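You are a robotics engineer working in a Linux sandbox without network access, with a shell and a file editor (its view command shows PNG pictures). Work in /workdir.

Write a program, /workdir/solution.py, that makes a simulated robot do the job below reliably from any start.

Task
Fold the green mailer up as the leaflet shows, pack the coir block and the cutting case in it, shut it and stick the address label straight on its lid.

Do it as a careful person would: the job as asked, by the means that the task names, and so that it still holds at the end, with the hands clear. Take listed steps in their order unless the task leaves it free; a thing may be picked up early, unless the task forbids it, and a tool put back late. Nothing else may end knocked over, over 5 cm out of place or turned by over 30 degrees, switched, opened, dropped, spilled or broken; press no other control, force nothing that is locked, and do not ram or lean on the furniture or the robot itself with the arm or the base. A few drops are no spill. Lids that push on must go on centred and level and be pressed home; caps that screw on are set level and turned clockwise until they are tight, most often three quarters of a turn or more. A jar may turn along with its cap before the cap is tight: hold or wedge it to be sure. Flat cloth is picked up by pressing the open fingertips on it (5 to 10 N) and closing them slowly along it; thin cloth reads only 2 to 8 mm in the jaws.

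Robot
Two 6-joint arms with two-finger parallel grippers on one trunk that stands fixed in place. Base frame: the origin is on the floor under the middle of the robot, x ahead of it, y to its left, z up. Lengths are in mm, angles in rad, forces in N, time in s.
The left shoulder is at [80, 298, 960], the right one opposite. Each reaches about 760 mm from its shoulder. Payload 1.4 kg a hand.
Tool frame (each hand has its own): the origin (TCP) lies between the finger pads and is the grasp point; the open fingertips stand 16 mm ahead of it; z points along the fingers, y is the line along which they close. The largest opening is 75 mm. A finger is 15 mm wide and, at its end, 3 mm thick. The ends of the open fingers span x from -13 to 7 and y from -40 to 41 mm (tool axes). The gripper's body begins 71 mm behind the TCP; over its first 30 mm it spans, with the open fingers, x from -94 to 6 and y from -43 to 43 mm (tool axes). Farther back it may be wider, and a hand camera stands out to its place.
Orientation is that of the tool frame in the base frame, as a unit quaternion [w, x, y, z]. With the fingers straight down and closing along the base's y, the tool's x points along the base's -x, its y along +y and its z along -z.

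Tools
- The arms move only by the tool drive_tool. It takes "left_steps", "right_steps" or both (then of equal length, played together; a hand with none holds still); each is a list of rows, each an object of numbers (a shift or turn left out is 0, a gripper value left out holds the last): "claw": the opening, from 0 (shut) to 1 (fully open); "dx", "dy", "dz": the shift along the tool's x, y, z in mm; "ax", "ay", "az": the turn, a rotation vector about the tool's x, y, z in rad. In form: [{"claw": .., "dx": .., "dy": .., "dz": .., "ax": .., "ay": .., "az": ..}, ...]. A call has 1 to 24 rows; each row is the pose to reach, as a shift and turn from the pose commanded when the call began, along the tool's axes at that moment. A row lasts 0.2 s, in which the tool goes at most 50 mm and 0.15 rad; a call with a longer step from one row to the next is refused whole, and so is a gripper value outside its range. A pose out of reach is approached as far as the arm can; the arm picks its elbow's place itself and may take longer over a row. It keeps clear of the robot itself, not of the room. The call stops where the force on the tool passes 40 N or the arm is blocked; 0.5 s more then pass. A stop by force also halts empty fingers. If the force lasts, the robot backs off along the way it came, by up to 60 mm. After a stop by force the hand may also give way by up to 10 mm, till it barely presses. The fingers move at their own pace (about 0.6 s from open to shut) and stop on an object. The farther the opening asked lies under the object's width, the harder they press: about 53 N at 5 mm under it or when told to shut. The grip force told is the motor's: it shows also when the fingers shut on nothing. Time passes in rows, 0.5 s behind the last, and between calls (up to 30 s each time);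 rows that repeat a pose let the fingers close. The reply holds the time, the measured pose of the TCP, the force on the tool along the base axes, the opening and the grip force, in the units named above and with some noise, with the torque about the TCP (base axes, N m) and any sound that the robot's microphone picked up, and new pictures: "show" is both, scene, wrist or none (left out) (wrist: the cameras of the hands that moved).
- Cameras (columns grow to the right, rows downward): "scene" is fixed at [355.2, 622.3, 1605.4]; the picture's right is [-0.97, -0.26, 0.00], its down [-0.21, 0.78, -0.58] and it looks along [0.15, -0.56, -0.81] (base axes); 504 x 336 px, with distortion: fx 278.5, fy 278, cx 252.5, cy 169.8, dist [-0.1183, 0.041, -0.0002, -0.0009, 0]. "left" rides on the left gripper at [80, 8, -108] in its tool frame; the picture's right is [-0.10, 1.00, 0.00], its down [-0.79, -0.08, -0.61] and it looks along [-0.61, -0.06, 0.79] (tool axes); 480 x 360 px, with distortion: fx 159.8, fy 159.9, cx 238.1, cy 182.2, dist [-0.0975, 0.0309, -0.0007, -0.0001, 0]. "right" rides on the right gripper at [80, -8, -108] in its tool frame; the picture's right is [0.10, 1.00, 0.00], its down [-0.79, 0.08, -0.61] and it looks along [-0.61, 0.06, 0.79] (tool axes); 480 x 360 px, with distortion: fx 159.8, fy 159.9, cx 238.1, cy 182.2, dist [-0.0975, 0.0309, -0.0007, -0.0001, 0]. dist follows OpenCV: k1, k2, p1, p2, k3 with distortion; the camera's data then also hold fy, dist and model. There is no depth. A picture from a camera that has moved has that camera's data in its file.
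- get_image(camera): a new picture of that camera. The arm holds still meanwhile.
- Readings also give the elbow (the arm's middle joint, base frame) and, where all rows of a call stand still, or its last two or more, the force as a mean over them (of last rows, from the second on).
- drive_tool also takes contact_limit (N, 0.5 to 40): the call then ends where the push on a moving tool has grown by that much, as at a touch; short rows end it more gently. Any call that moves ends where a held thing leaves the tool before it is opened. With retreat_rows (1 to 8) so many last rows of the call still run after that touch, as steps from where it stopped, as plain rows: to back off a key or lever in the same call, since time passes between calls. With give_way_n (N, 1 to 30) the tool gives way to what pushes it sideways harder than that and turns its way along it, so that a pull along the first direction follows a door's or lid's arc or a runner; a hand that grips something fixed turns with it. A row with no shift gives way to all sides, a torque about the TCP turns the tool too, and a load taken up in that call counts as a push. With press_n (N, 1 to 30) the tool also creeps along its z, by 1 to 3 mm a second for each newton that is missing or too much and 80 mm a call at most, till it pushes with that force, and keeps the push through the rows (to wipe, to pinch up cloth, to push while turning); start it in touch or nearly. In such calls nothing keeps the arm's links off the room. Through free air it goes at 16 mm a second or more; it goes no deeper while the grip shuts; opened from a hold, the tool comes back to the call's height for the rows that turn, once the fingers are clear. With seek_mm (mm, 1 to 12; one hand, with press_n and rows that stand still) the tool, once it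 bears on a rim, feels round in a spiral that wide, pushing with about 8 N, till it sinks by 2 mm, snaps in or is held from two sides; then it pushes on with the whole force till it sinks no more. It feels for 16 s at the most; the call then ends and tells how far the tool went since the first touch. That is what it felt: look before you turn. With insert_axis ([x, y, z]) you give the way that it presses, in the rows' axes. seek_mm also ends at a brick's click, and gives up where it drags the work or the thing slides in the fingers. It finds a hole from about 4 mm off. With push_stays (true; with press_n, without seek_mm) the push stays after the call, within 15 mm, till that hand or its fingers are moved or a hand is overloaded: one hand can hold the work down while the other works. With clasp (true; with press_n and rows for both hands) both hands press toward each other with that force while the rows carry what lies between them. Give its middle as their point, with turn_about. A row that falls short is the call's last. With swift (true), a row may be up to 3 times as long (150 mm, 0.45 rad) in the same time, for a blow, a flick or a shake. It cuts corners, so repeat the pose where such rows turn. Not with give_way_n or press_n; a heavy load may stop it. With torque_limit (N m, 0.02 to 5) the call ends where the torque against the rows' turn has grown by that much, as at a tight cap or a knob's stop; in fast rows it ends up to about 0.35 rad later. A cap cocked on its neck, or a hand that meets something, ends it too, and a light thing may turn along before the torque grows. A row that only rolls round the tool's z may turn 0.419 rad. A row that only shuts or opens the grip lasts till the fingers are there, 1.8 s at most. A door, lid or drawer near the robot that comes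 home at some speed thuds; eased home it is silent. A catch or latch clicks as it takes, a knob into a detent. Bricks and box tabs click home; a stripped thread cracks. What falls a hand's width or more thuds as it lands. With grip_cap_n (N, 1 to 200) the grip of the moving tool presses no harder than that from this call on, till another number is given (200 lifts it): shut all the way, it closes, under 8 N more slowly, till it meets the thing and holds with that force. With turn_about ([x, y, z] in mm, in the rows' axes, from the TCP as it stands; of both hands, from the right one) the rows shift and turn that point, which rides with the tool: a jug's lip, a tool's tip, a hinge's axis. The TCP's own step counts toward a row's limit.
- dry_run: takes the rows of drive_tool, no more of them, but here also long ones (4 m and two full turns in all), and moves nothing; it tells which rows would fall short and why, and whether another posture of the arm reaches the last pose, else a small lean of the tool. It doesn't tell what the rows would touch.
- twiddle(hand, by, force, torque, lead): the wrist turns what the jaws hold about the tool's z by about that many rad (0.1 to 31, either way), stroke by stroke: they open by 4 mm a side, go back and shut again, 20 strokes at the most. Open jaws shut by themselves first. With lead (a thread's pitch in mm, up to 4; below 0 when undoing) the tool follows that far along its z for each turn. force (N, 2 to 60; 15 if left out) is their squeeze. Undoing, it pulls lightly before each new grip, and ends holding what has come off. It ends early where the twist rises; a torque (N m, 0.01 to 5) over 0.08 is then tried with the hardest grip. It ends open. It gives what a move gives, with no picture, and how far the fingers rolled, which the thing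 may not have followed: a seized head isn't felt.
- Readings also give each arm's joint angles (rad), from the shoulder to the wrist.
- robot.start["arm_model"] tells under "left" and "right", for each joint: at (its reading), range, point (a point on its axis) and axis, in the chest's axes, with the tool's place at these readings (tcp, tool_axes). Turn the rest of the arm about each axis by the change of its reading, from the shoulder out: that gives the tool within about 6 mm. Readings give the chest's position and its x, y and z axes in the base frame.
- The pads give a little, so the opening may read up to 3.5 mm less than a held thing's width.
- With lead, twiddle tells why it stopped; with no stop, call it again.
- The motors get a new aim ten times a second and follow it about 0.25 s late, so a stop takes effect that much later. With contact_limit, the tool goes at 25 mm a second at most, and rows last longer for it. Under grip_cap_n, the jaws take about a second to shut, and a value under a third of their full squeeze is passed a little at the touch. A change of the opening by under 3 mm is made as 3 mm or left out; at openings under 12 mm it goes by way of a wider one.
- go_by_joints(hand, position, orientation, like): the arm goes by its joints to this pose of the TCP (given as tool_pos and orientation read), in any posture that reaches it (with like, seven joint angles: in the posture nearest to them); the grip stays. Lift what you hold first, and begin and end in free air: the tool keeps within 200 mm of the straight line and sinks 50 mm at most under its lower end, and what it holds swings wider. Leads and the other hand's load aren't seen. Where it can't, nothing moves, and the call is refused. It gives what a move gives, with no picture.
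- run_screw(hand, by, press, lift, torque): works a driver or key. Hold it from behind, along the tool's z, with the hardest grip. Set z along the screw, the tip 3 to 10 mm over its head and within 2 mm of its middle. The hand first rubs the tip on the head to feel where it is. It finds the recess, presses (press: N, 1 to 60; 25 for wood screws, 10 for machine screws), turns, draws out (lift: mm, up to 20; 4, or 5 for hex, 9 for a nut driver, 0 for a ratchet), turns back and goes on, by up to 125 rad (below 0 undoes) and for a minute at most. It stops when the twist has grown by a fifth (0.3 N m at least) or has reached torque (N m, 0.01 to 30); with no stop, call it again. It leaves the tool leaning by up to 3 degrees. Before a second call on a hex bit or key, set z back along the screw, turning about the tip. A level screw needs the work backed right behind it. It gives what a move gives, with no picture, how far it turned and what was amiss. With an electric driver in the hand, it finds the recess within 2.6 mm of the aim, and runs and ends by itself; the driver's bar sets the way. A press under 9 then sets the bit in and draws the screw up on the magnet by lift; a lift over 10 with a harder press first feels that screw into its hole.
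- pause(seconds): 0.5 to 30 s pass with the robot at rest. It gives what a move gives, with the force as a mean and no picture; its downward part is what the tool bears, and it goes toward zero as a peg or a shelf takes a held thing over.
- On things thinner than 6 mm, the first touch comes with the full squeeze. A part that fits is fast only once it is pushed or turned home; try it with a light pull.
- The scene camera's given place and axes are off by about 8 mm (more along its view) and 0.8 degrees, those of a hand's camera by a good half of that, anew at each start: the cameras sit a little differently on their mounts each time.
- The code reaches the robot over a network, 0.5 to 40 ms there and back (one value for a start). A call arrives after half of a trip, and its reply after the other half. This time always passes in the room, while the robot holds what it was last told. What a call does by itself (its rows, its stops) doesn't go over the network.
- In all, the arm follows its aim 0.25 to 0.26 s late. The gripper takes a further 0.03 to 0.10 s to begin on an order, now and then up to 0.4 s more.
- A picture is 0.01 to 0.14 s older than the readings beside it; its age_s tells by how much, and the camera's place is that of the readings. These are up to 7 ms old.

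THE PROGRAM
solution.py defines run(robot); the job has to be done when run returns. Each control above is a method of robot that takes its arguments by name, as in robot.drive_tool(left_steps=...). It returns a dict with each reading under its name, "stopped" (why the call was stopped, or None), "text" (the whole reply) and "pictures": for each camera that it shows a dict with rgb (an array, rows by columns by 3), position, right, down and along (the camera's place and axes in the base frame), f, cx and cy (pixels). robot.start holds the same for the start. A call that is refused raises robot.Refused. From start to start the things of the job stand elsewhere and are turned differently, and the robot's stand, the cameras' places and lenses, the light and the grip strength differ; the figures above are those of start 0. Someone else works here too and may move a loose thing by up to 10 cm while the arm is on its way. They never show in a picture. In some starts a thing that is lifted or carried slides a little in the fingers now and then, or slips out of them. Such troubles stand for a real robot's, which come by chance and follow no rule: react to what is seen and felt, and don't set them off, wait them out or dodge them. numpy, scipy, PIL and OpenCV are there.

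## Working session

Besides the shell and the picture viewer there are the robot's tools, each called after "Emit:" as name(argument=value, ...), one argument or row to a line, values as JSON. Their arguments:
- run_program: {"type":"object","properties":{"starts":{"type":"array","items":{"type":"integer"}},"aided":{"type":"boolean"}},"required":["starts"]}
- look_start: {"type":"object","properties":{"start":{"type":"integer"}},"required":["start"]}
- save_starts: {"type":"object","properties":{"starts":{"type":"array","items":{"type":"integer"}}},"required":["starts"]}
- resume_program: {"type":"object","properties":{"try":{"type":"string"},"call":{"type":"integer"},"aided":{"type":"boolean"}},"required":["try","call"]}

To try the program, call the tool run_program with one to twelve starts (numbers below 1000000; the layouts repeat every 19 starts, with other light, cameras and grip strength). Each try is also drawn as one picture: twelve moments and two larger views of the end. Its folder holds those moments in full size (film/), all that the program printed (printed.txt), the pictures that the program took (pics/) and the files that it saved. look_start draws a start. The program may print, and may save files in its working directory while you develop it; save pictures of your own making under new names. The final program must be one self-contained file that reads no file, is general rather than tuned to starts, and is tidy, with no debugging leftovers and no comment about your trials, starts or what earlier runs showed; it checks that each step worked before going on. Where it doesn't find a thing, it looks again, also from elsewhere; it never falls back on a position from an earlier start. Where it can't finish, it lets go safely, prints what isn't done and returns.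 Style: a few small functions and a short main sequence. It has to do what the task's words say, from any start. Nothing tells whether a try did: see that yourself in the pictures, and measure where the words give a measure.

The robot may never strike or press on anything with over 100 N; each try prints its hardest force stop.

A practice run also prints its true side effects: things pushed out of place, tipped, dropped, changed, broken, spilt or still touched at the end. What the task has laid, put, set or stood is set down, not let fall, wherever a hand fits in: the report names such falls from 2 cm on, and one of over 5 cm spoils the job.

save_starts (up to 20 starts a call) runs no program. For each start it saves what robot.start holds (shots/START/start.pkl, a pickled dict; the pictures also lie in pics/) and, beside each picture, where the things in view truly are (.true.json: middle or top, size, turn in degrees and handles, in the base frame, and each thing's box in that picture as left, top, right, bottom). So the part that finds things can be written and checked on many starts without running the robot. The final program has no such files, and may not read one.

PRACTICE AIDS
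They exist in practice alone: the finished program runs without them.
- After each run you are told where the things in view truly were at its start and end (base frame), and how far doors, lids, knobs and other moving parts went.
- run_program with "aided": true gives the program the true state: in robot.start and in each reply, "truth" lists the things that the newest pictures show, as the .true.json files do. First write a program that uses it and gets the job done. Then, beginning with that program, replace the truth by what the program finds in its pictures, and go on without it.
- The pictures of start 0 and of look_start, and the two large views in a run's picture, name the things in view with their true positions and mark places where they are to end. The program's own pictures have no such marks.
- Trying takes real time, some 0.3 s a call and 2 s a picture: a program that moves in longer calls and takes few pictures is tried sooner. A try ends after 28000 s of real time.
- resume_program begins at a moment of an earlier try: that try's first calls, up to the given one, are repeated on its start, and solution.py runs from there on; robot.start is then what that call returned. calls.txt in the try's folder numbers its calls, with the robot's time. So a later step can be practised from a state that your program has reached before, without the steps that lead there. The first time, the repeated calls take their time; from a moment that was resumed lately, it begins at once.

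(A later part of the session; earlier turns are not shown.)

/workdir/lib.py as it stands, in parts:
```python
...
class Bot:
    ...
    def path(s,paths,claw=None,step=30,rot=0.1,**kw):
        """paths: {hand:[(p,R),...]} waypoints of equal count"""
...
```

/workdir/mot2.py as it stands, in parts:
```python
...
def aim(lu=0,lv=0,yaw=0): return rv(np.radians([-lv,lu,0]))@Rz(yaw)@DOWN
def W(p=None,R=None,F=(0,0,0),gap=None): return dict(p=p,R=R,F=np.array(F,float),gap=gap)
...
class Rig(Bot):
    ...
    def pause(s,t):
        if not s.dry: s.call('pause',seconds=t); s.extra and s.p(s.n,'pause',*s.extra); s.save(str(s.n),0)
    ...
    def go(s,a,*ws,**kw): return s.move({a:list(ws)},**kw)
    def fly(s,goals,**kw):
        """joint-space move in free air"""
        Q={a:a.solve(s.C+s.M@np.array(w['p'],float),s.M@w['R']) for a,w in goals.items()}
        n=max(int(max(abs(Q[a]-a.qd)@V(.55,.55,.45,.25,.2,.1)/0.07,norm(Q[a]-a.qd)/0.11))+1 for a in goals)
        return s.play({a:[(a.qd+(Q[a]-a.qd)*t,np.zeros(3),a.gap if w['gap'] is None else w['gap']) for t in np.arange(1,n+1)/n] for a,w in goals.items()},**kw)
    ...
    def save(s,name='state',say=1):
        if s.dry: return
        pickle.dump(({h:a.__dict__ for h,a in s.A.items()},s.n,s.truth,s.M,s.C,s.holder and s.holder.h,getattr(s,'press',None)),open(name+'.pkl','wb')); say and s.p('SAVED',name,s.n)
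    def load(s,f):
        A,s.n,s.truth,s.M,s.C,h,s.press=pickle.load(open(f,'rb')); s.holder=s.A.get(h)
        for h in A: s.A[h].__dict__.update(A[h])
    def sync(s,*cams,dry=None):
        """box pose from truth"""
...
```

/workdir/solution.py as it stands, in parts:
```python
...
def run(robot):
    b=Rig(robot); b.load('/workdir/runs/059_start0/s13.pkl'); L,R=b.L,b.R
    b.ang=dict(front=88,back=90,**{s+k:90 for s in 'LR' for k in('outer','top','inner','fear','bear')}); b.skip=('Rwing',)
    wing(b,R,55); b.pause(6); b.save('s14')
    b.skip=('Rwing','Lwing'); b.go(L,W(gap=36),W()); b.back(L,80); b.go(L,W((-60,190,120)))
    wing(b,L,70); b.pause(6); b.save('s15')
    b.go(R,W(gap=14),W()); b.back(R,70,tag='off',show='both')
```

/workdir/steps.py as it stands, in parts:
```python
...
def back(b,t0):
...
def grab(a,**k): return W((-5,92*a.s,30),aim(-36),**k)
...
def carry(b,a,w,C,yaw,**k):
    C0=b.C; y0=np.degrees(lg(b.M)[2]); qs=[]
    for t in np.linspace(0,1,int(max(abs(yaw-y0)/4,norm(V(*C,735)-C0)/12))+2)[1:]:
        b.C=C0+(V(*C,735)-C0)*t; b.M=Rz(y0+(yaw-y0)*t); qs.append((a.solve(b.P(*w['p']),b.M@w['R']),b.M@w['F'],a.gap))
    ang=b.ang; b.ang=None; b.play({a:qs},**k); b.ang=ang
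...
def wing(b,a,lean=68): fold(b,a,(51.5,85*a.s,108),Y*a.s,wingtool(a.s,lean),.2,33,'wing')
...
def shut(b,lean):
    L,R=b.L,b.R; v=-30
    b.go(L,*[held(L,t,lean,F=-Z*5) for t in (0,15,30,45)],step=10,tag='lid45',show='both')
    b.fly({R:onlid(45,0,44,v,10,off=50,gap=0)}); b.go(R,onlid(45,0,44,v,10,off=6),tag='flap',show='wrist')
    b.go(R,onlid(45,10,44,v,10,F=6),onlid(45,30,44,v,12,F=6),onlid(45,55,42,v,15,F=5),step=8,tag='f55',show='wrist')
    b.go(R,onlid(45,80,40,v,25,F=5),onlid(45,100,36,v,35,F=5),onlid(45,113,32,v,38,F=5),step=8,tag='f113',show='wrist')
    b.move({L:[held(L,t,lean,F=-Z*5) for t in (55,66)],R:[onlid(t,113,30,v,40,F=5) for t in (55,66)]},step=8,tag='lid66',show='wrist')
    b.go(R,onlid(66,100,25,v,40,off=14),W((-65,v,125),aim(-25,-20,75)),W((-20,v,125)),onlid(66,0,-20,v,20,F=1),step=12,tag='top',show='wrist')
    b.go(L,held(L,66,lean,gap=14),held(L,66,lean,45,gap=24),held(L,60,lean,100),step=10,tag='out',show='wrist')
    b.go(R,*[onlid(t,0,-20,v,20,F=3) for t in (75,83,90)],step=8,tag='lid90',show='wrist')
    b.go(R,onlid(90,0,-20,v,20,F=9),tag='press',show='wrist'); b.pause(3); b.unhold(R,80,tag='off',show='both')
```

```bash
cd /workdir && ./ll | cut -c1-200 ; ./sheet.py last left,right 4 0.7
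```

```text
/workdir/runs/060_start0
192 wing r [91 -115 108] d [-4 2 -1] f [0.2 -0.4 0.4] w 50.2
 Lwall top:90 Lback ear:89 Louter:90 Linner:89 back:89 front:90 Rinner:98 | box [414 77 753] -81.0 tilt 19
193 c45 r [55 -110 108] d [-27 17 -3] f [0.6 0.2 1.3] w 50.2
 Lwall top:90 Lback ear:89 Louter:90 Linner:89 back:89 front:90 Rinner:98 | box [414 77 753] -81.0 tilt 19
194 c130 r [42 -65 108] d [0 3 1] f [-0.4 -1. 0.4] w 35.0
 Lwall top:90 Lback ear:89 Louter:90 Linner:89 back:89 front:90 Rinner:98 | box [414 77 753] -81.0 tilt 19
195 flat r [50 -52 108] d [-2 2 -2] f [0.1 -0.5 0.8] w 0.0
 Lwall top:90 Lback ear:89 Louter:90 Linner:89 back:89 front:90 Rinner:98 | box [414 77 753] -81.0 tilt 19
SAVED s14 196
202 wing l [91 115 108] d [72 -5 20] f [-36.6 21.6 -26. ] w 49.8
 Lwall top:90 Louter:90 back:89 Lfront ear:89 front:90 Rinner:98 Router:90 | box [401 36 736] -83.0 tilt 0
203 c45 l [55 110 108] d [67 -41 10] f [-41.4 36.5 -27.2] w 49.8
 Lwall top:90 Lfront ear:89 Louter:90 back:89 front:90 Rinner:98 Router:90 | box [401 36 736] -83.0 tilt 0
204 c130 l [42 65 108] d [97 -22 12] f [-39.6 35.3 -3.1] w 34.6
 Lwall top:90 Louter:90 back:89 Lfront ear:89 front:90 Rinner:98 Router:90 | box [401 36 736] -83.0 tilt 0
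205 flat l [50 52 108] d [106 -16 15] f [-38.1 32.5 -0.6] w 5.9
 Lwall top:90 Louter:90 back:89 front:90 Rinner:98 Router:90 | box [401 36 736] -83.0 tilt 0
SAVED s15 206
208 off r [49 -109 148] d [-4 1 -2] f [0.7 -0.1 0.4] w 13.9
 Lwall top:90 Louter:90 back:89 front:90 Rinner:98 Router:90 | box [401 36 736] -83.0 tilt 0
/workdir/runs/060_start0 10
```

View /workdir/tmp/c.png

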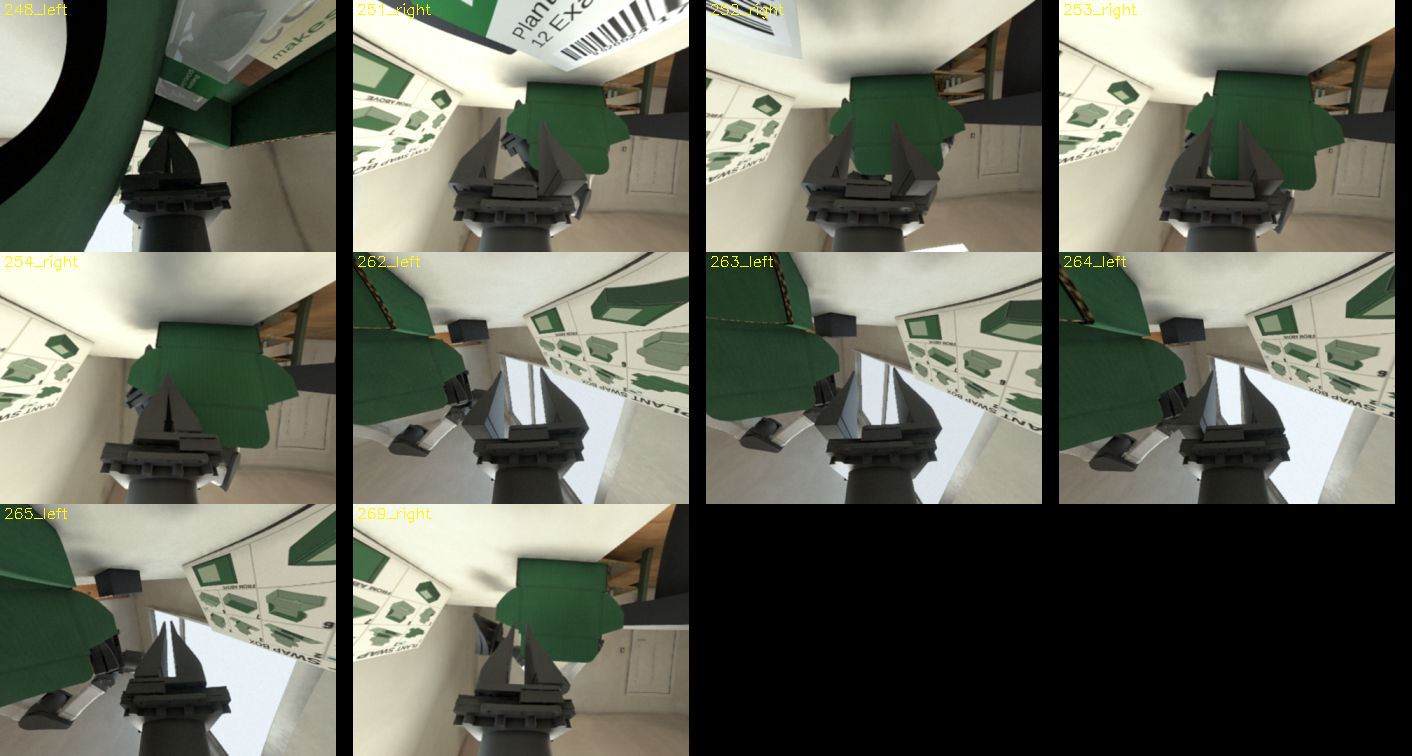

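```bash
cd /workdir && tail -40 runs/060_start0/calls.txt | cut -c1-150 | head -24; echo; sed -n 176,182p runs/059_start0/calls.txt | cut -c1-200; ls runs/059_start0/*.pkl | tr '\n' ' ' | sed 's#runs/059_start0/##g'
```

```text
169 340.8 s drive_tool
170 342.5 s drive_tool
171 344.7 s drive_tool
172 346.0 s drive_tool
173 348.3 s drive_tool
174 352.3 s drive_tool
175 354.2 s drive_tool
176 358.1 s drive_tool
177 359.1 s drive_tool
178 363.2 s drive_tool
179 364.8 s drive_tool
180 366.5 s drive_tool
181 368.2 s drive_tool
182 369.6 s drive_tool
183 371.7 s drive_tool
184 374.2 s drive_tool
185 377.2 s drive_tool
186 378.5 s drive_tool
187 383.9 s drive_tool
188 385.1 s drive_tool
189 385.1 s get_image
190 390.5 s drive_tool
191 391.4 s drive_tool
192 392.3 s drive_tool

176 358.1 s drive_tool
177 359.1 s drive_tool
178 362.6 s drive_tool
179 364.1 s drive_tool
180 365.8 s drive_tool
181 367.6 s drive_tool
182 368.9 s drive_tool
156.pkl 157.pkl 158.pkl 159.pkl 160.pkl 162.pkl 163.pkl 164.pkl 165.pkl 166.pkl 167.pkl 168.pkl 169.pkl 170.pkl 171.pkl 172.pkl 173.pkl 174.pkl 175.pkl 176.pkl 177.pkl 179.pkl 180.pkl 181.pkl 182.pkl 183.pkl 184.pkl 185.pkl 186.pkl 188.pkl s12.pkl s13.pkl 
```

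```bash
cd /workdir
cat > solution.py <<'EOF'
import sys
sys.path.insert(0,'/workdir')
from steps import *
def run(robot):
    b=Rig(robot); b.load('/workdir/runs/059_start0/177.pkl'); L,R=b.L,b.R
    b.ang=dict(front=88,back=90,**{s+k:90 for s in 'LR' for k in('outer','top','inner','fear','bear')}); b.skip=()
    a=L; z=20; width=48
    Q=aim(-2,0,90); b.fly({a:W((-130,0,45),Q)}); b.go(a,W((-100,0,80)),W((-2,0,80)),tag='above',show='wrist')
    b.go(a,W((-2,0,z+14)),W((-2,0,z+4)),W(F=-Z*2),step=12,tag='down',show='wrist')
    b.go(a,W(gap=width+4),W(),tag='open',grip_cap_n=200); b.go(a,W((-4,0,z+25)),W((-8,0,80)),W((-120,0,100)),tag='out',show='wrist')
    b.go(L,W((-110,80,100),aim(-10,0,40),gap=36)); g=grab(L); b.go(L,W(g['p']-g['R'][:,2]*50,g['R']),g,tag='grab'); b.go(L,W(gap=0),W())
    carry(b,L,grab(L),(455,10),2,tag='carry',show='both'); b.sync('left'); b.save('s13')
    wing(b,R,55); b.pause(6); b.save('s14')
    b.skip=('Rwing','Lwing'); b.go(L,W(gap=36),W()); b.back(L,80); b.go(L,W((-60,190,120)))
    wing(b,L,70); b.pause(6); b.save('s15')
    b.go(R,W(gap=14),W()); b.back(R,70,tag='off',show='both')
EOF
```

```text
(no output)
```

Emit:
resume_program(
  try="059_start0",
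  call=177,
  aided=true,
)

```text
start 0: the program crashed; ended at 363 s after 1 calls; force stops 0; side effects: swap cutting is still touched; coir block was let fall 2 cm into its place; picture: runs/061_start0/film.png
truly, at the start (base frame, mm): green mailer middle [463.0, 121.0, 736.0], turned -82.0 degrees; coir block middle [461.0, 426.0, 743.0], turned -86.0 degrees; green mailer inside top [467.0, 121.0, 738.0], turned -82.0 degrees; cutting case middle [566.0, 416.0, 743.0], turned 76.0 degrees; address label middle [530.0, -239.0, 810.0], turned -115.0 degrees; green mailer right front ear middle [399.0, -3.0, 736.0], turned to -0.0 degrees (shut 90.0, open 0.0); green mailer front wall middle [383.0, 110.0, 736.0], turned to 0.0 degrees (shut 90.0, open 0.0); green mailer right outer wall middle [480.0, -3.0, 736.0], turned to -0.0 degrees (shut 90.0, open 0.0); green mailer left front ear middle [369.0, 224.0, 736.0], turned to -0.0 degrees (shut 90.0, open 0.0); green mailer right wall top middle [484.0, -36.0, 736.0], turned to -0.0 degrees (shut 90.0, open 0.0); green mailer right inner wall middle [488.0, -68.0, 736.0], turned to -0.0 degrees (shut 90.0, open 0.0); green mailer left wall top middle [442.0, 278.0, 736.0], turned to -0.0 degrees (shut 90.0, open 0.0); green mailer left inner wall middle [438.0, 310.0, 736.0], turned to -0.0 degrees (shut 90.0, open 0.0); green mailer left outer wall middle [446.0, 245.0, 736.0], turned to -0.0 degrees (shut 90.0, open 0.0); green mailer right back ear middle [557.0, 18.0, 736.0], turned to 0.0 degrees (shut 90.0, open 0.0); green mailer left back ear middle [527.0, 245.0, 736.0], turned to 0.0 degrees (shut 90.0, open 0.0)
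truly, at the end (base frame, mm): green mailer middle [440.0, 173.0, 736.0], turned 165.0 degrees; coir block middle [473.0, 317.0, 743.0], turned 171.0 degrees; green mailer inside top [439.0, 169.0, 738.0], turned 165.0 degrees; cutting case middle [562.0, 393.0, 743.0], turned 78.0 degrees; address label middle [530.0, -239.0, 810.0], turned -115.0 degrees; green mailer front wall middle [453.0, 223.0, 766.0], turned to 89.3 degrees (shut 90.0, open 0.0); green mailer left inner wall middle [526.0, 151.0, 767.0], turned to 92.0 degrees (shut 90.0, open 0.0); green mailer left outer wall middle [533.0, 149.0, 766.0], turned to 89.5 degrees (shut 90.0, open 0.0); green mailer left wall top middle [530.0, 150.0, 796.0], turned to 87.3 degrees (shut 90.0, open 0.0); green mailer right inner wall middle [354.0, 196.0, 768.0], turned to 98.4 degrees (shut 90.0, open 0.0); green mailer right wall top middle [350.0, 197.0, 796.0], turned to 80.8 degrees (shut 90.0, open 0.0); green mailer right outer wall middle [347.0, 198.0, 766.0], turned to 89.6 degrees (shut 90.0, open 0.0); green mailer back wall middle [427.0, 123.0, 766.0], turned to 89.9 degrees (shut 90.0, open 0.0); green mailer right back ear middle [343.0, 169.0, 765.0], turned to 89.4 degrees (shut 90.0, open 0.0); label feeder middle [573.0, -259.0, 772.0], turned -115.0 degrees; green mailer lid middle [427.0, 124.0, 845.0], turned to 1.0 degrees (shut 90.0, open 0.0)
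truly, parts that move: green mailer right front ear turns from 90 (shut) to 0 (open) degrees: -0 at the start, -0 to 89.8 on the way, 89.4 at the end; green mailer front wall turns from 90 (shut) to 0 (open) degrees: 0 at the start, 0 to 89.3 on the way, 89.3 at the end; green mailer right outer wall turns from 90 (shut) to 0 (open) degrees: -0 at the start, -0 to 90.3 on the way, 89.6 at the end; green mailer left front ear turns from 90 (shut) to 0 (open) degrees: -0 at the start, -0 to 89.8 on the way, 89.4 at the end; green mailer right wall top turns from 90 (shut) to 0 (open) degrees: -0 at the start, -0 to 81.7 on the way, 80.8 at the end; green mailer right inner wall turns from 90 (shut) to 0 (open) degrees: -0 at the start, -0 to 98.7 on the way, 98.4 at the end; green mailer left wall top turns from 90 (shut) to 0 (open) degrees: -0 at the start, -0 to 88.4 on the way, 87.3 at the end; green mailer left inner wall turns from 90 (shut) to 0 (open) degrees: -0 at the start, -0 to 92.2 on the way, 92 at the end
Traceback (most recent call last):
  File "solution.py", line 8, in run
    Q=aim(-2,0,90); b.fly({a:W((-130,0,45),Q)}); b.go(a,W((-100,0,80)),W((-2,0,80)),tag='above',show='wrist')
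                    ~~~~~^^^^^^^^^^^^^^^^^^^^^^
  File "/workdir/mot2.py", line 110, in fly
    return s.play({a:[(a.qd+(Q[a]-a.qd)*t,np.zeros(3),a.gap if w['gap'] is None else w['gap']) for t in np.arange(1,n+1)/n] for a,w in goals.items()},**kw)
           ~~~~~~^^^^^^^^^^^^^^^^^^^^^^^^^^^^^^^^^^^^^^^^^^^^^^^^^^^^^^^^^^^^^^^^^^^^^^^^^^^^^^^^^^^^^^^^^^^^^^^^^^^^^^^^^^^^^^^^^^^^^^^^^^^^^^^^^^^^^^^^^^
  File "/workdir/mot2.py", line 77, in play
    if 'out of reach' in r['text']: raise RuntimeError('reach')
                                    ^^^^^^^^^^^^^^^^^^^^^^^^^^^
RuntimeError: reach
```

```bash
cd /workdir && cat > ll <<'EOF'
#!/bin/bash
d=$(ls -d /workdir/runs/* | sort -V | tail -1); [ -n "$1" ] && d=$(ls -d /workdir/runs/$1* | tail -1); echo $d; cat $d/log.txt | sed -E 's/  */ /g; s/\[ /[/g; s/ ?[LR]?(outer|inner|wall top|front ear|back ear|front|back):(8[0-9]|9[0-9])//g' | cut -c1-220
EOF
./ll ; ./sheet.py last left,right 4 0.7
```

```text
/workdir/runs/061_start0
178 l [-130 0 45] d [-115 40 -35] f [-1.5 15.8 4.2] w 0.0 left hand out of reach, approached as far as the arm can: row 10 (row 10: the arm can't take that pose from this posture; short by 10.0 mm and 0.087 r
/workdir/runs/061_start0 1
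```

View /workdir/tmp/c.png

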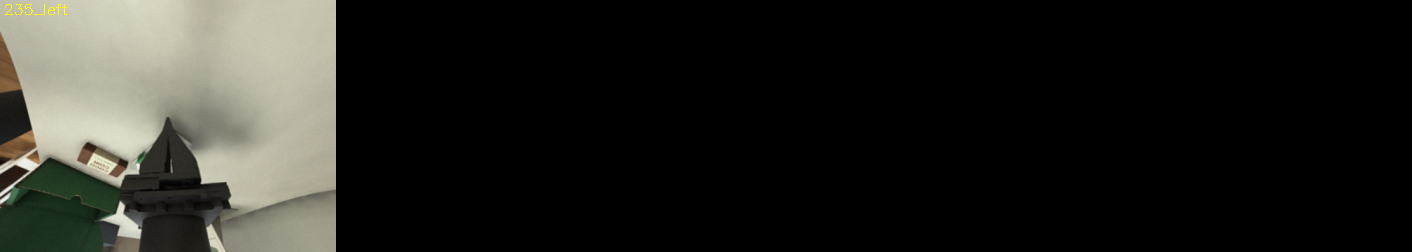

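```bash
cd /workdir && cat > solution.py <<'EOF'
import sys
sys.path.insert(0,'/workdir')
from steps import *
def run(robot):
    b=Rig(robot); b.load('/workdir/runs/057_start0/s11.pkl'); L,R=b.L,b.R
    b.ang=dict(front=88,back=90,**{s+k:90 for s in 'LR' for k in('outer','top','inner','fear','bear')}); b.skip=()
    b.sync('left'); b.go(L,grab(L),W(gap=0),W(),tag='grab')
    b.go(R,W(gap=36),W()); b.back(R,100); b.go(R,W((-80,-240,140),aim(-20,0,20)))
    carry(b,L,grab(L),(455,10),2,tag='carry'); b.sync('left'); b.save('s13')
    wing(b,R,55); b.pause(6); b.save('s14')
    b.skip=('Rwing','Lwing'); b.go(L,W(gap=36),W()); b.back(L,80); b.go(L,W((-60,190,120)))
    wing(b,L,70); b.pause(6); b.save('s15')
    b.go(R,W(gap=14),W()); b.back(R,70,tag='off',show='both')
EOF
./dry.py | head -8
```

```text
grab     gap   41 | l [-5 92 30] low 49 mar 41(j2) near -5 fin+/Louter
         gap   41 | r [ -8 -86  30] low 62 mar 60(j4) near -5 fin-/Rtop
         gap   41 | r [-67 -88 111] low 62 mar 57(j3) near 6 fin-/Router
         gap   60 | r [ -80 -240  140] low 152 mar 49(j3)
carry    gap   72 | l [-5 92 30] low 62 mar 43(j2)
         gap   44 | r [  91 -156  137] low 119 mar 22(j3) near 4 tip-/Rwing
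wing     gap  103 | r [  91 -115  108] low 90 mar 29(j3) near 3 fin+/Rwing
c45      gap   99 | r [  55 -110  108] low 90 mar 32(j4) near -5 fin+/Rwing
```

Emit:
resume_program(
  try="057_start0",
  call=154,
  aided=true,
)

```text
start 0: the program ran to its end; ended at 364 s after 26 calls; force stops 0; side effects: swap box lid is still touched; swap box left dust is still touched; picture: runs/062_start0/film.png
truly, at the start (base frame, mm): green mailer middle [463.0, 121.0, 736.0], turned -82.0 degrees; coir block middle [461.0, 426.0, 743.0], turned -86.0 degrees; green mailer inside top [467.0, 121.0, 738.0], turned -82.0 degrees; cutting case middle [566.0, 416.0, 743.0], turned 76.0 degrees; address label middle [530.0, -239.0, 810.0], turned -115.0 degrees; green mailer right front ear middle [399.0, -3.0, 736.0], turned to -0.0 degrees (shut 90.0, open 0.0); green mailer front wall middle [383.0, 110.0, 736.0], turned to 0.0 degrees (shut 90.0, open 0.0); green mailer right outer wall middle [480.0, -3.0, 736.0], turned to -0.0 degrees (shut 90.0, open 0.0); green mailer left front ear middle [369.0, 224.0, 736.0], turned to -0.0 degrees (shut 90.0, open 0.0); green mailer right wall top middle [484.0, -36.0, 736.0], turned to -0.0 degrees (shut 90.0, open 0.0); green mailer right inner wall middle [488.0, -68.0, 736.0], turned to -0.0 degrees (shut 90.0, open 0.0); green mailer left wall top middle [442.0, 278.0, 736.0], turned to -0.0 degrees (shut 90.0, open 0.0); green mailer left inner wall middle [438.0, 310.0, 736.0], turned to -0.0 degrees (shut 90.0, open 0.0); green mailer left outer wall middle [446.0, 245.0, 736.0], turned to -0.0 degrees (shut 90.0, open 0.0); green mailer right back ear middle [557.0, 18.0, 736.0], turned to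 0.0 degrees (shut 90.0, open 0.0); green mailer left back ear middle [527.0, 245.0, 736.0], turned to 0.0 degrees (shut 90.0, open 0.0)
truly, at the end (base frame, mm): green mailer middle [459.0, 5.0, 739.0], turned -86.0 degrees; coir block middle [461.0, 426.0, 743.0], turned -86.0 degrees; cutting case middle [566.0, 416.0, 743.0], turned 76.0 degrees; address label middle [530.0, -239.0, 810.0], turned -115.0 degrees; green mailer left lid wing middle [501.0, 73.0, 848.0], turned to 172.0 degrees (shut 90.0, open 0.0); green mailer right lid wing middle [492.0, -70.0, 850.0], turned to 105.3 degrees (shut 90.0, open 0.0); green mailer lid middle [508.0, 10.0, 849.0], turned to -0.4 degrees (shut 90.0, open 0.0); green mailer left wall top middle [452.0, 98.0, 796.0], turned to 87.8 degrees (shut 90.0, open 0.0); green mailer left inner wall middle [453.0, 94.0, 768.0], turned to 91.5 degrees (shut 90.0, open 0.0); green mailer left outer wall middle [453.0, 101.0, 767.0], turned to 89.5 degrees (shut 90.0, open 0.0); green mailer back wall middle [510.0, 8.0, 770.0], turned to 90.4 degrees (shut 90.0, open 0.0); green mailer tuck flap middle [507.0, 11.0, 925.0], turned to -0.3 degrees (shut 90.0, open 0.0); green mailer right wall top middle [464.0, -87.0, 801.0], turned to 80.8 degrees (shut 90.0, open 0.0); green mailer right inner wall middle [464.0, -84.0, 772.0], turned to 98.4 degrees (shut 90.0, open 0.0); green mailer right outer wall middle [464.0, -91.0, 771.0], turned to 89.6 degrees (shut 90.0, open 0.0); green mailer front wall middle [407.0, 2.0, 768.0], turned to 89.4 degrees (shut 90.0, open 0.0)
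truly, parts that move: green mailer right front ear turns from 90 (shut) to 0 (open) degrees: -0 at the start, -0 to 89.8 on the way, 89.4 at the end; green mailer front wall turns from 90 (shut) to 0 (open) degrees: 0 at the start, 0 to 89.4 on the way, 89.4 at the end; green mailer right outer wall turns from 90 (shut) to 0 (open) degrees: -0 at the start, -0 to 90.3 on the way, 89.6 at the end; green mailer left front ear turns from 90 (shut) to 0 (open) degrees: -0 at the start, -0 to 89.9 on the way, 89.4 at the end; green mailer right wall top turns from 90 (shut) to 0 (open) degrees: -0 at the start, -0 to 81.8 on the way, 80.8 at the end; green mailer right inner wall turns from 90 (shut) to 0 (open) degrees: -0 at the start, -0 to 98.7 on the way, 98.4 at the end; green mailer left wall top turns from 90 (shut) to 0 (open) degrees: -0 at the start, -0 to 88.9 on the way, 87.8 at the end; green mailer left inner wall turns from 90 (shut) to 0 (open) degrees: -0 at the start, -0 to 92.3 on the way, 91.5 at the end
```

```bash
cd /workdir && ./ll ; ./sheet.py last left,right 4 0.7
```

```text
/workdir/runs/062_start0
155 pic left | box [437 97 736] -9.0 tilt 0
sync [437. 97.2 735. ] -9.2
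156 grab l [-5 92 30] d [-2 1 -3] f [-0.9 -0.1 1.7] w 8.6
160 carry l [-5 92 30] d [-2 2 -3] f [-0.6 0.1 1.6] w 8.6
161 pic left | box [457 15 737] 2.0 tilt 0
sync [456.7 14.8 735. ] 2.3
SAVED s13 161
164 wing r [91 -115 108] d [-1 -1 -7] f [-0.9 -0.9 1.3] w 50.2
 | box [459 15 737] 3.0 tilt 0
165 c45 r [55 -110 108] d [-12 4 -9] f [-2.5 1.7 1.9] w 50.2
 Rlid wing:50 lid:5 | box [452 13 737] 1.0 tilt 0
166 c130 r [42 -65 108] d [-1 -2 -1] f [-0.1 0.3 -0.1] w 35.0
 Rlid wing:125 lid:-3 | box [457 17 737] 2.0 tilt 0
167 flat r [49 -52 108] d [-1 -6 -4] f [0.4 1.4 0.2] w 8.2
 Rlid wing:170 | box [457 17 737] 3.0 tilt 0
SAVED s14 168
174 wing l [91 115 108] d [2 3 -8] f [-0.4 0.3 0.9] w 49.8
 Rlid wing:172 | box [459 22 737] 0.0 tilt 0
175 c45 l [55 110 108] d [-10 -1 -8] f [-1.7 -3. 1. ] w 49.8
 Rlid wing:172 Llid wing:50 | box [447 20 737] 4.0 tilt 0
176 c130 l [42 65 108] d [-2 3 -4] f [0.6 -1. 0.2] w 35.0
 Llid wing:129 Rlid wing:172 | box [458 23 737] 0.0 tilt 0
177 flat l [50 52 108] d [2 6 -6] f [0.4 -1.7 0.4] w 6.9
 Llid wing:172 Rlid wing:172 | box [459 21 737] 1.0 tilt 0
SAVED s15 178
180 off r [49 -109 148] d [0 -1 0] f [0.2 0.4 -0.1] w 13.5
 Llid wing:172 Rlid wing:106 | box [459 5 739] 4.0 tilt 1
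/workdir/runs/062_start0 12
```

View /workdir/tmp/c.png

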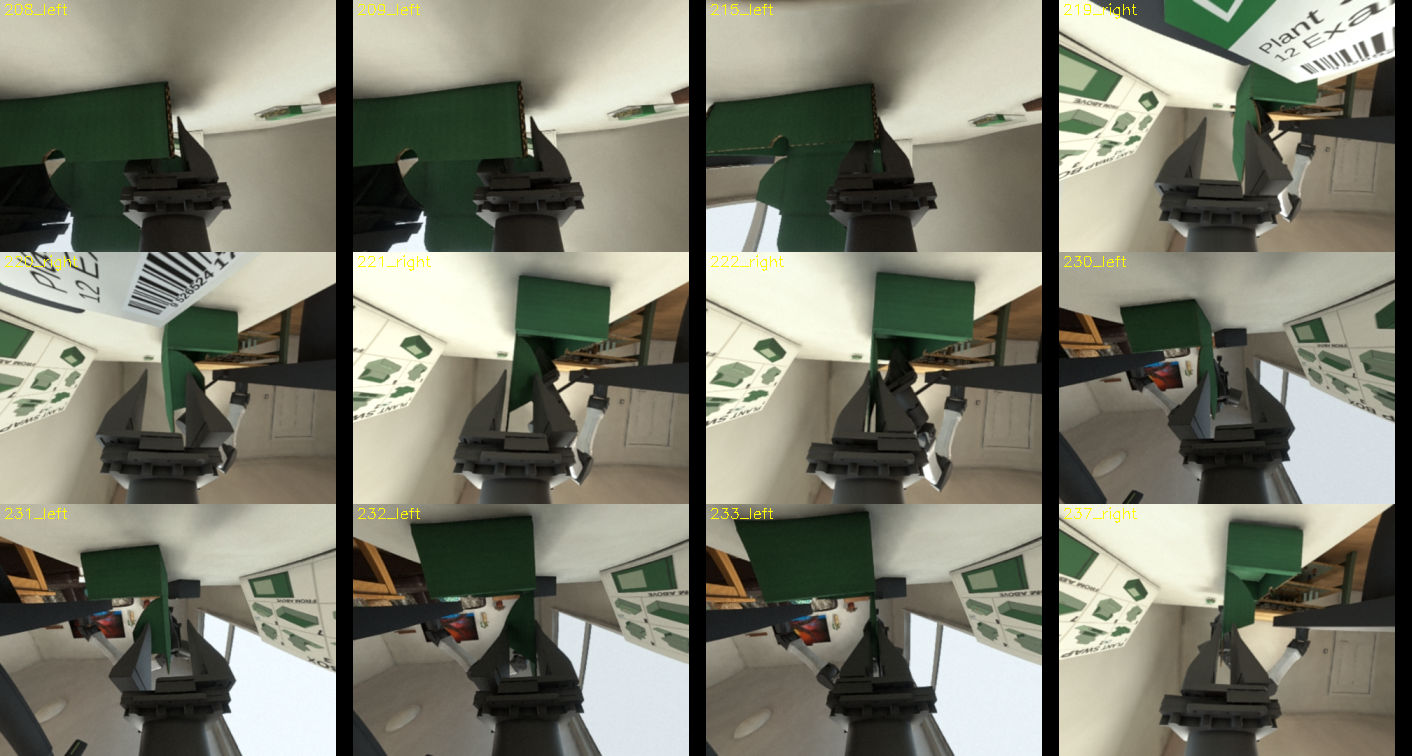

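```bash
cd /workdir
sed -i 's/L,R=b.L,b.R; v=-30/L,R=b.L,b.R; v=0/' steps.py
cat > solution.py <<'EOF'
import sys
sys.path.insert(0,'/workdir')
from steps import *
def run(robot):
    b=Rig(robot); b.load('/workdir/runs/062_start0/180.pkl'); L,R=b.L,b.R
    b.ang=dict(front=88,back=90,**{s+k:90 for s in 'LR' for k in('outer','top','inner','fear','bear')}); b.skip=('Rwing','Lwing','lid','flap')
    b.go(R,W((-20,-170,200)))
    b.go(L,W(F=-Z*3),grip_cap_n=200); b.sync('left',dry=(459,10,3))
    shut(b,70)
EOF
./dry.py
```

```text
         gap  165 | r [ -20 -170  200] low 141 mar 26(j3)
         gap  218 | l [ 50  52 108] low 52 mar 18(j4)
lid45    gap  204 | l [17 52 93] low 41 mar 19(j4)
         gap   46 | r [-15   0 198] low 187 mar 26(j3)
flap     gap   41 | r [-46   0 166] low 231 mar 36(j3)
f55      gap   34 | r [-61   0 128] low 187 mar 42(j3)
f113     gap   25 | r [-34   0 103] low 130 mar 58(j2)
lid66    gap   20 | l [ 8 52 78] low 39 mar -3(j3) near 5 fin-/Louter | r [-44   0  71] low 95 mar 53(j2) near 9 tip+/front
top      gap   22 | r [-19   0  97] low 99 mar 52(j2) near 10 tip-/front
out      gap   27 | l [-20 146 100] low 39 mar -4(j3) near 2 fin-/Louter
lid90    gap   67 | r [-28   0  65] low 118 mar 68(j3) near 15 tip+/front
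press    gap   67 | r [-28   0  65] low 118 mar 74(j3) near 15 tip+/front
off      gap   67 | r [-28   0 145] low 118 mar 58(j3) near 15 tip+/front
```

```bash
cd /workdir && sed -i 's/shut(b,70)/shut(b,64)/' solution.py && ./dry.py | cut -c1-150
```

```text
         gap  165 | r [ -20 -170  200] low 141 mar 26(j3)
         gap  218 | l [ 50  52 108] low 52 mar 18(j4)
lid45    gap  187 | l [17 52 93] low 51 mar 22(j4)
         gap   39 | r [-15   0 198] low 187 mar 26(j3)
flap     gap   33 | r [-46   0 166] low 231 mar 36(j3)
f55      gap   20 | r [-61   0 128] low 187 mar 42(j3)
f113     gap   11 | r [-34   0 103] low 130 mar 58(j2)
lid66    gap    8 | l [ 8 52 78] low 45 mar -2(j3) near 7 fin-/Louter | r [-44   0  71] low 95 mar 53(j2) near 9 tip+/front
top      gap   12 | r [-19   0  97] low 99 mar 52(j2) near 10 tip-/front
out      gap   24 | l [-28 142 105] low 45 mar -5(j3) near 3 fin-/Ltop
lid90    gap   56 | r [-28   0  65] low 118 mar 68(j3) near 15 tip+/front
press    gap   56 | r [-28   0  65] low 118 mar 74(j3) near 15 tip+/front
off      gap   56 | r [-28   0 145] low 118 mar 58(j3) near 15 tip+/front
```

```bash
cd /workdir && sed -i 's/shut(b,64)/carry(b,L,held(L,0,70),(485,5),0,tag="carry"); b.sync("left"); shut(b,70)/' solution.py && ./dry.py | cut -c1-150
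```

```text
         gap  165 | r [ -20 -170  200] low 141 mar 26(j3)
         gap  218 | l [ 50  52 108] low 52 mar 18(j4)
carry    gap  208 | l [ 50  52 108] low 52 mar 18(j4)
lid45    gap  203 | l [17 52 93] low 41 mar 18(j4)
         gap   46 | r [-15   0 198] low 187 mar 26(j3)
flap     gap   41 | r [-46   0 166] low 231 mar 33(j3)
f55      gap   34 | r [-61   0 128] low 187 mar 40(j3)
f113     gap   25 | r [-34   0 103] low 130 mar 61(j3)
lid66    gap   20 | l [ 8 52 78] low 39 mar 6(j3) near 5 fin-/Louter | r [-44   0  71] low 95 mar 58(j2) near 9 tip-/front
top      gap   22 | r [-19   0  97] low 99 mar 57(j2) near 10 tip-/front
out      gap   27 | l [-20 146 100] low 39 mar 6(j3) near 2 fin-/Louter
lid90    gap   67 | r [-28   0  65] low 118 mar 66(j3) near 15 tip+/front
press    gap   67 | r [-28   0  65] low 118 mar 71(j3) near 15 tip+/front
off      gap   67 | r [-28   0 145] low 118 mar 56(j3) near 15 tip+/front
```

Emit:
resume_program(
  try="062_start0",
  call=180,
  aided=true,
)

```text
start 0: the program ran to its end; ended at 395 s after 17 calls; force stops 0; side effects: none; picture: runs/063_start0/film.png
truly, at the start (base frame, mm): green mailer middle [463.0, 121.0, 736.0], turned -82.0 degrees; coir block middle [461.0, 426.0, 743.0], turned -86.0 degrees; green mailer inside top [467.0, 121.0, 738.0], turned -82.0 degrees; cutting case middle [566.0, 416.0, 743.0], turned 76.0 degrees; address label middle [530.0, -239.0, 810.0], turned -115.0 degrees; green mailer right front ear middle [399.0, -3.0, 736.0], turned to -0.0 degrees (shut 90.0, open 0.0); green mailer front wall middle [383.0, 110.0, 736.0], turned to 0.0 degrees (shut 90.0, open 0.0); green mailer right outer wall middle [480.0, -3.0, 736.0], turned to -0.0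 degrees (shut 90.0, open 0.0); green mailer left front ear middle [369.0, 224.0, 736.0], turned to -0.0 degrees (shut 90.0, open 0.0); green mailer right wall top middle [484.0, -36.0, 736.0], turned to -0.0 degrees (shut 90.0, open 0.0); green mailer right inner wall middle [488.0, -68.0, 736.0], turned to -0.0 degrees (shut 90.0, open 0.0); green mailer left wall top middle [442.0, 278.0, 736.0], turned to -0.0 degrees (shut 90.0, open 0.0); green mailer left inner wall middle [438.0, 310.0, 736.0], turned to -0.0 degrees (shut 90.0, open 0.0); green mailer left outer wall middle [446.0, 245.0, 736.0], turned to -0.0 degrees (shut 90.0, open 0.0); green mailer right back ear middle [557.0, 18.0, 736.0], turned to 0.0 degrees (shut 90.0, open 0.0); green mailer left back ear middle [527.0, 245.0, 736.0], turned to 0.0 degrees (shut 90.0, open 0.0)
truly, at the end (base frame, mm): green mailer middle [539.0, 24.0, 736.0], turned -75.0 degrees; coir block middle [461.0, 426.0, 743.0], turned -86.0 degrees; green mailer inside top [543.0, 25.0, 738.0], turned -75.0 degrees; cutting case middle [566.0, 416.0, 743.0], turned 76.0 degrees; address label middle [530.0, -239.0, 810.0], turned -115.0 degrees; green mailer tuck flap middle [493.0, 12.0, 862.0], turned to 47.0 degrees (shut 90.0, open 0.0); green mailer left wall top middle [516.0, 114.0, 796.0], turned to 87.8 degrees (shut 90.0, open 0.0); green mailer left lid wing middle [519.0, 101.0, 815.0], turned to 103.2 degrees (shut 90.0, open 0.0); green mailer left outer wall middle [515.0, 117.0, 766.0], turned to 89.5 degrees (shut 90.0, open 0.0); green mailer left inner wall middle [517.0, 110.0, 767.0], turned to 91.5 degrees (shut 90.0, open 0.0); green mailer lid middle [553.0, 28.0, 830.0], turned to 45.7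 degrees (shut 90.0, open 0.0); green mailer front wall middle [490.0, 12.0, 766.0], turned to 90.6 degrees (shut 90.0, open 0.0); green mailer right lid wing middle [559.0, -53.0, 815.0], turned to 103.2 degrees (shut 90.0, open 0.0); green mailer right wall top middle [563.0, -65.0, 796.0], turned to 80.8 degrees (shut 90.0, open 0.0); green mailer right front ear middle [535.0, -72.0, 764.0], turned to 89.5 degrees (shut 90.0, open 0.0); green mailer right inner wall middle [562.0, -62.0, 768.0], turned to 98.4 degrees (shut 90.0, open 0.0)
truly, parts that move: green mailer right front ear turns from 90 (shut) to 0 (open) degrees: -0 at the start, -0 to 89.8 on the way, 89.5 at the end; green mailer front wall turns from 90 (shut) to 0 (open) degrees: 0 at the start, 0 to 90.7 on the way, 90.6 at the end; green mailer right outer wall turns from 90 (shut) to 0 (open) degrees: -0 at the start, -0 to 90.3 on the way, 89.6 at the end; green mailer left front ear turns from 90 (shut) to 0 (open) degrees: -0 at the start, -0 to 89.9 on the way, 89.4 at the end; green mailer right wall top turns from 90 (shut) to 0 (open) degrees: -0 at the start, -0 to 81.8 on the way, 80.8 at the end; green mailer right inner wall turns from 90 (shut) to 0 (open) degrees: -0 at the start, -0 to 98.7 on the way, 98.4 at the end; green mailer left wall top turns from 90 (shut) to 0 (open) degrees: -0 at the start, -0 to 88.9 on the way, 87.8 at the end; green mailer left inner wall turns from 90 (shut) to 0 (open) degrees: -0 at the start, -0 to 92.3 on the way, 91.5 at the end
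```

```bash
cd /workdir && ./ll ; ./sheet.py last left,right 4 0.7
```

```text
/workdir/runs/063_start0
183 pic left Llid wing:172 Rlid wing:104 | box [460 7 737] 4.0 tilt 1
sync [459.9 7.1 735. ] 4.0
184 carry l [50 52 108] d [-1 3 -5] f [0.8 -1.1 0.8] w 6.3
185 pic left Llid wing:172 Rlid wing:104 | box [487 3 738] 2.0 tilt 1
sync [486.7 2.6 735. ] 2.3
186 lid45 l [17 52 93] d [1 3 -5] f [-0.6 -0.1 -3.7] w 6.3
 Llid wing:172 lid:44 Rlid wing:103 | box [489 2 738] 4.0 tilt 1
188 flap r [-46 0 166] d [3 0 0] f [-0.4 0.2 0.1] w 0.0
 Llid wing:172 lid:44 Rlid wing:103 | box [488 2 738] 4.0 tilt 1
189 f55 r [-61 0 128] d [-4 -3 -2] f [1. 0.6 -4.9] w 0.0
 Llid wing:172 tuck flap:48 lid:47 Rlid wing:103 | box [486 2 736] 3.0 tilt 0
190 f113 r [-34 0 103] d [0 -7 -3] f [4.4 0.8 -1.9] w 0.0
 Llid wing:172 tuck flap:94 lid:46 Rlid wing:103 | box [498 6 736] 8.0 tilt 0
191 lid66 l [8 52 78] d [11 11 -5] f [-2.1 -1.3 -3.8] w 6.3
191 lid66 r [-44 0 71] d [7 -6 2] f [2.9 0.4 0.9] w 0.0
 Llid wing:172 tuck flap:82 lid:65 Rlid wing:103 | box [508 13 737] 13.0 tilt 0
192 top r [-19 0 97] d [-7 -2 1] f [0.9 0.9 -2.8] w 0.0
 Llid wing:172 tuck flap:47 lid:67 Rlid wing:103 | box [505 13 736] 13.0 tilt 0
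193 out l [-20 146 100] d [-2 2 -4] f [1.4 -1.5 1.1] w 25.1
 tuck flap:47 lid:66 Llid wing:103 Rlid wing:103 | box [506 14 736] 14.0 tilt 0
194 lid90 r [-28 0 65] d [-10 -5 -8] f [1. 0.6 -2.3] w 0.0
 tuck flap:48 lid:85 Llid wing:103 Rlid wing:103 | box [509 14 736] 14.0 tilt 0
195 press r [-28 0 65] d [-35 -23 -40] f [-1. -0.5 0.6] w 0.0
 tuck flap:53 Llid wing:103 lid:78 Rlid wing:103 | box [514 15 737] 14.0 tilt 0
197 off r [-28 0 145] d [-1 -1 -2] f [-0.3 0.1 0.5] w 0.0
 tuck flap:47 Llid wing:103 lid:46 Rlid wing:103 | box [539 24 736] 15.0 tilt 0
/workdir/runs/063_start0 14
```

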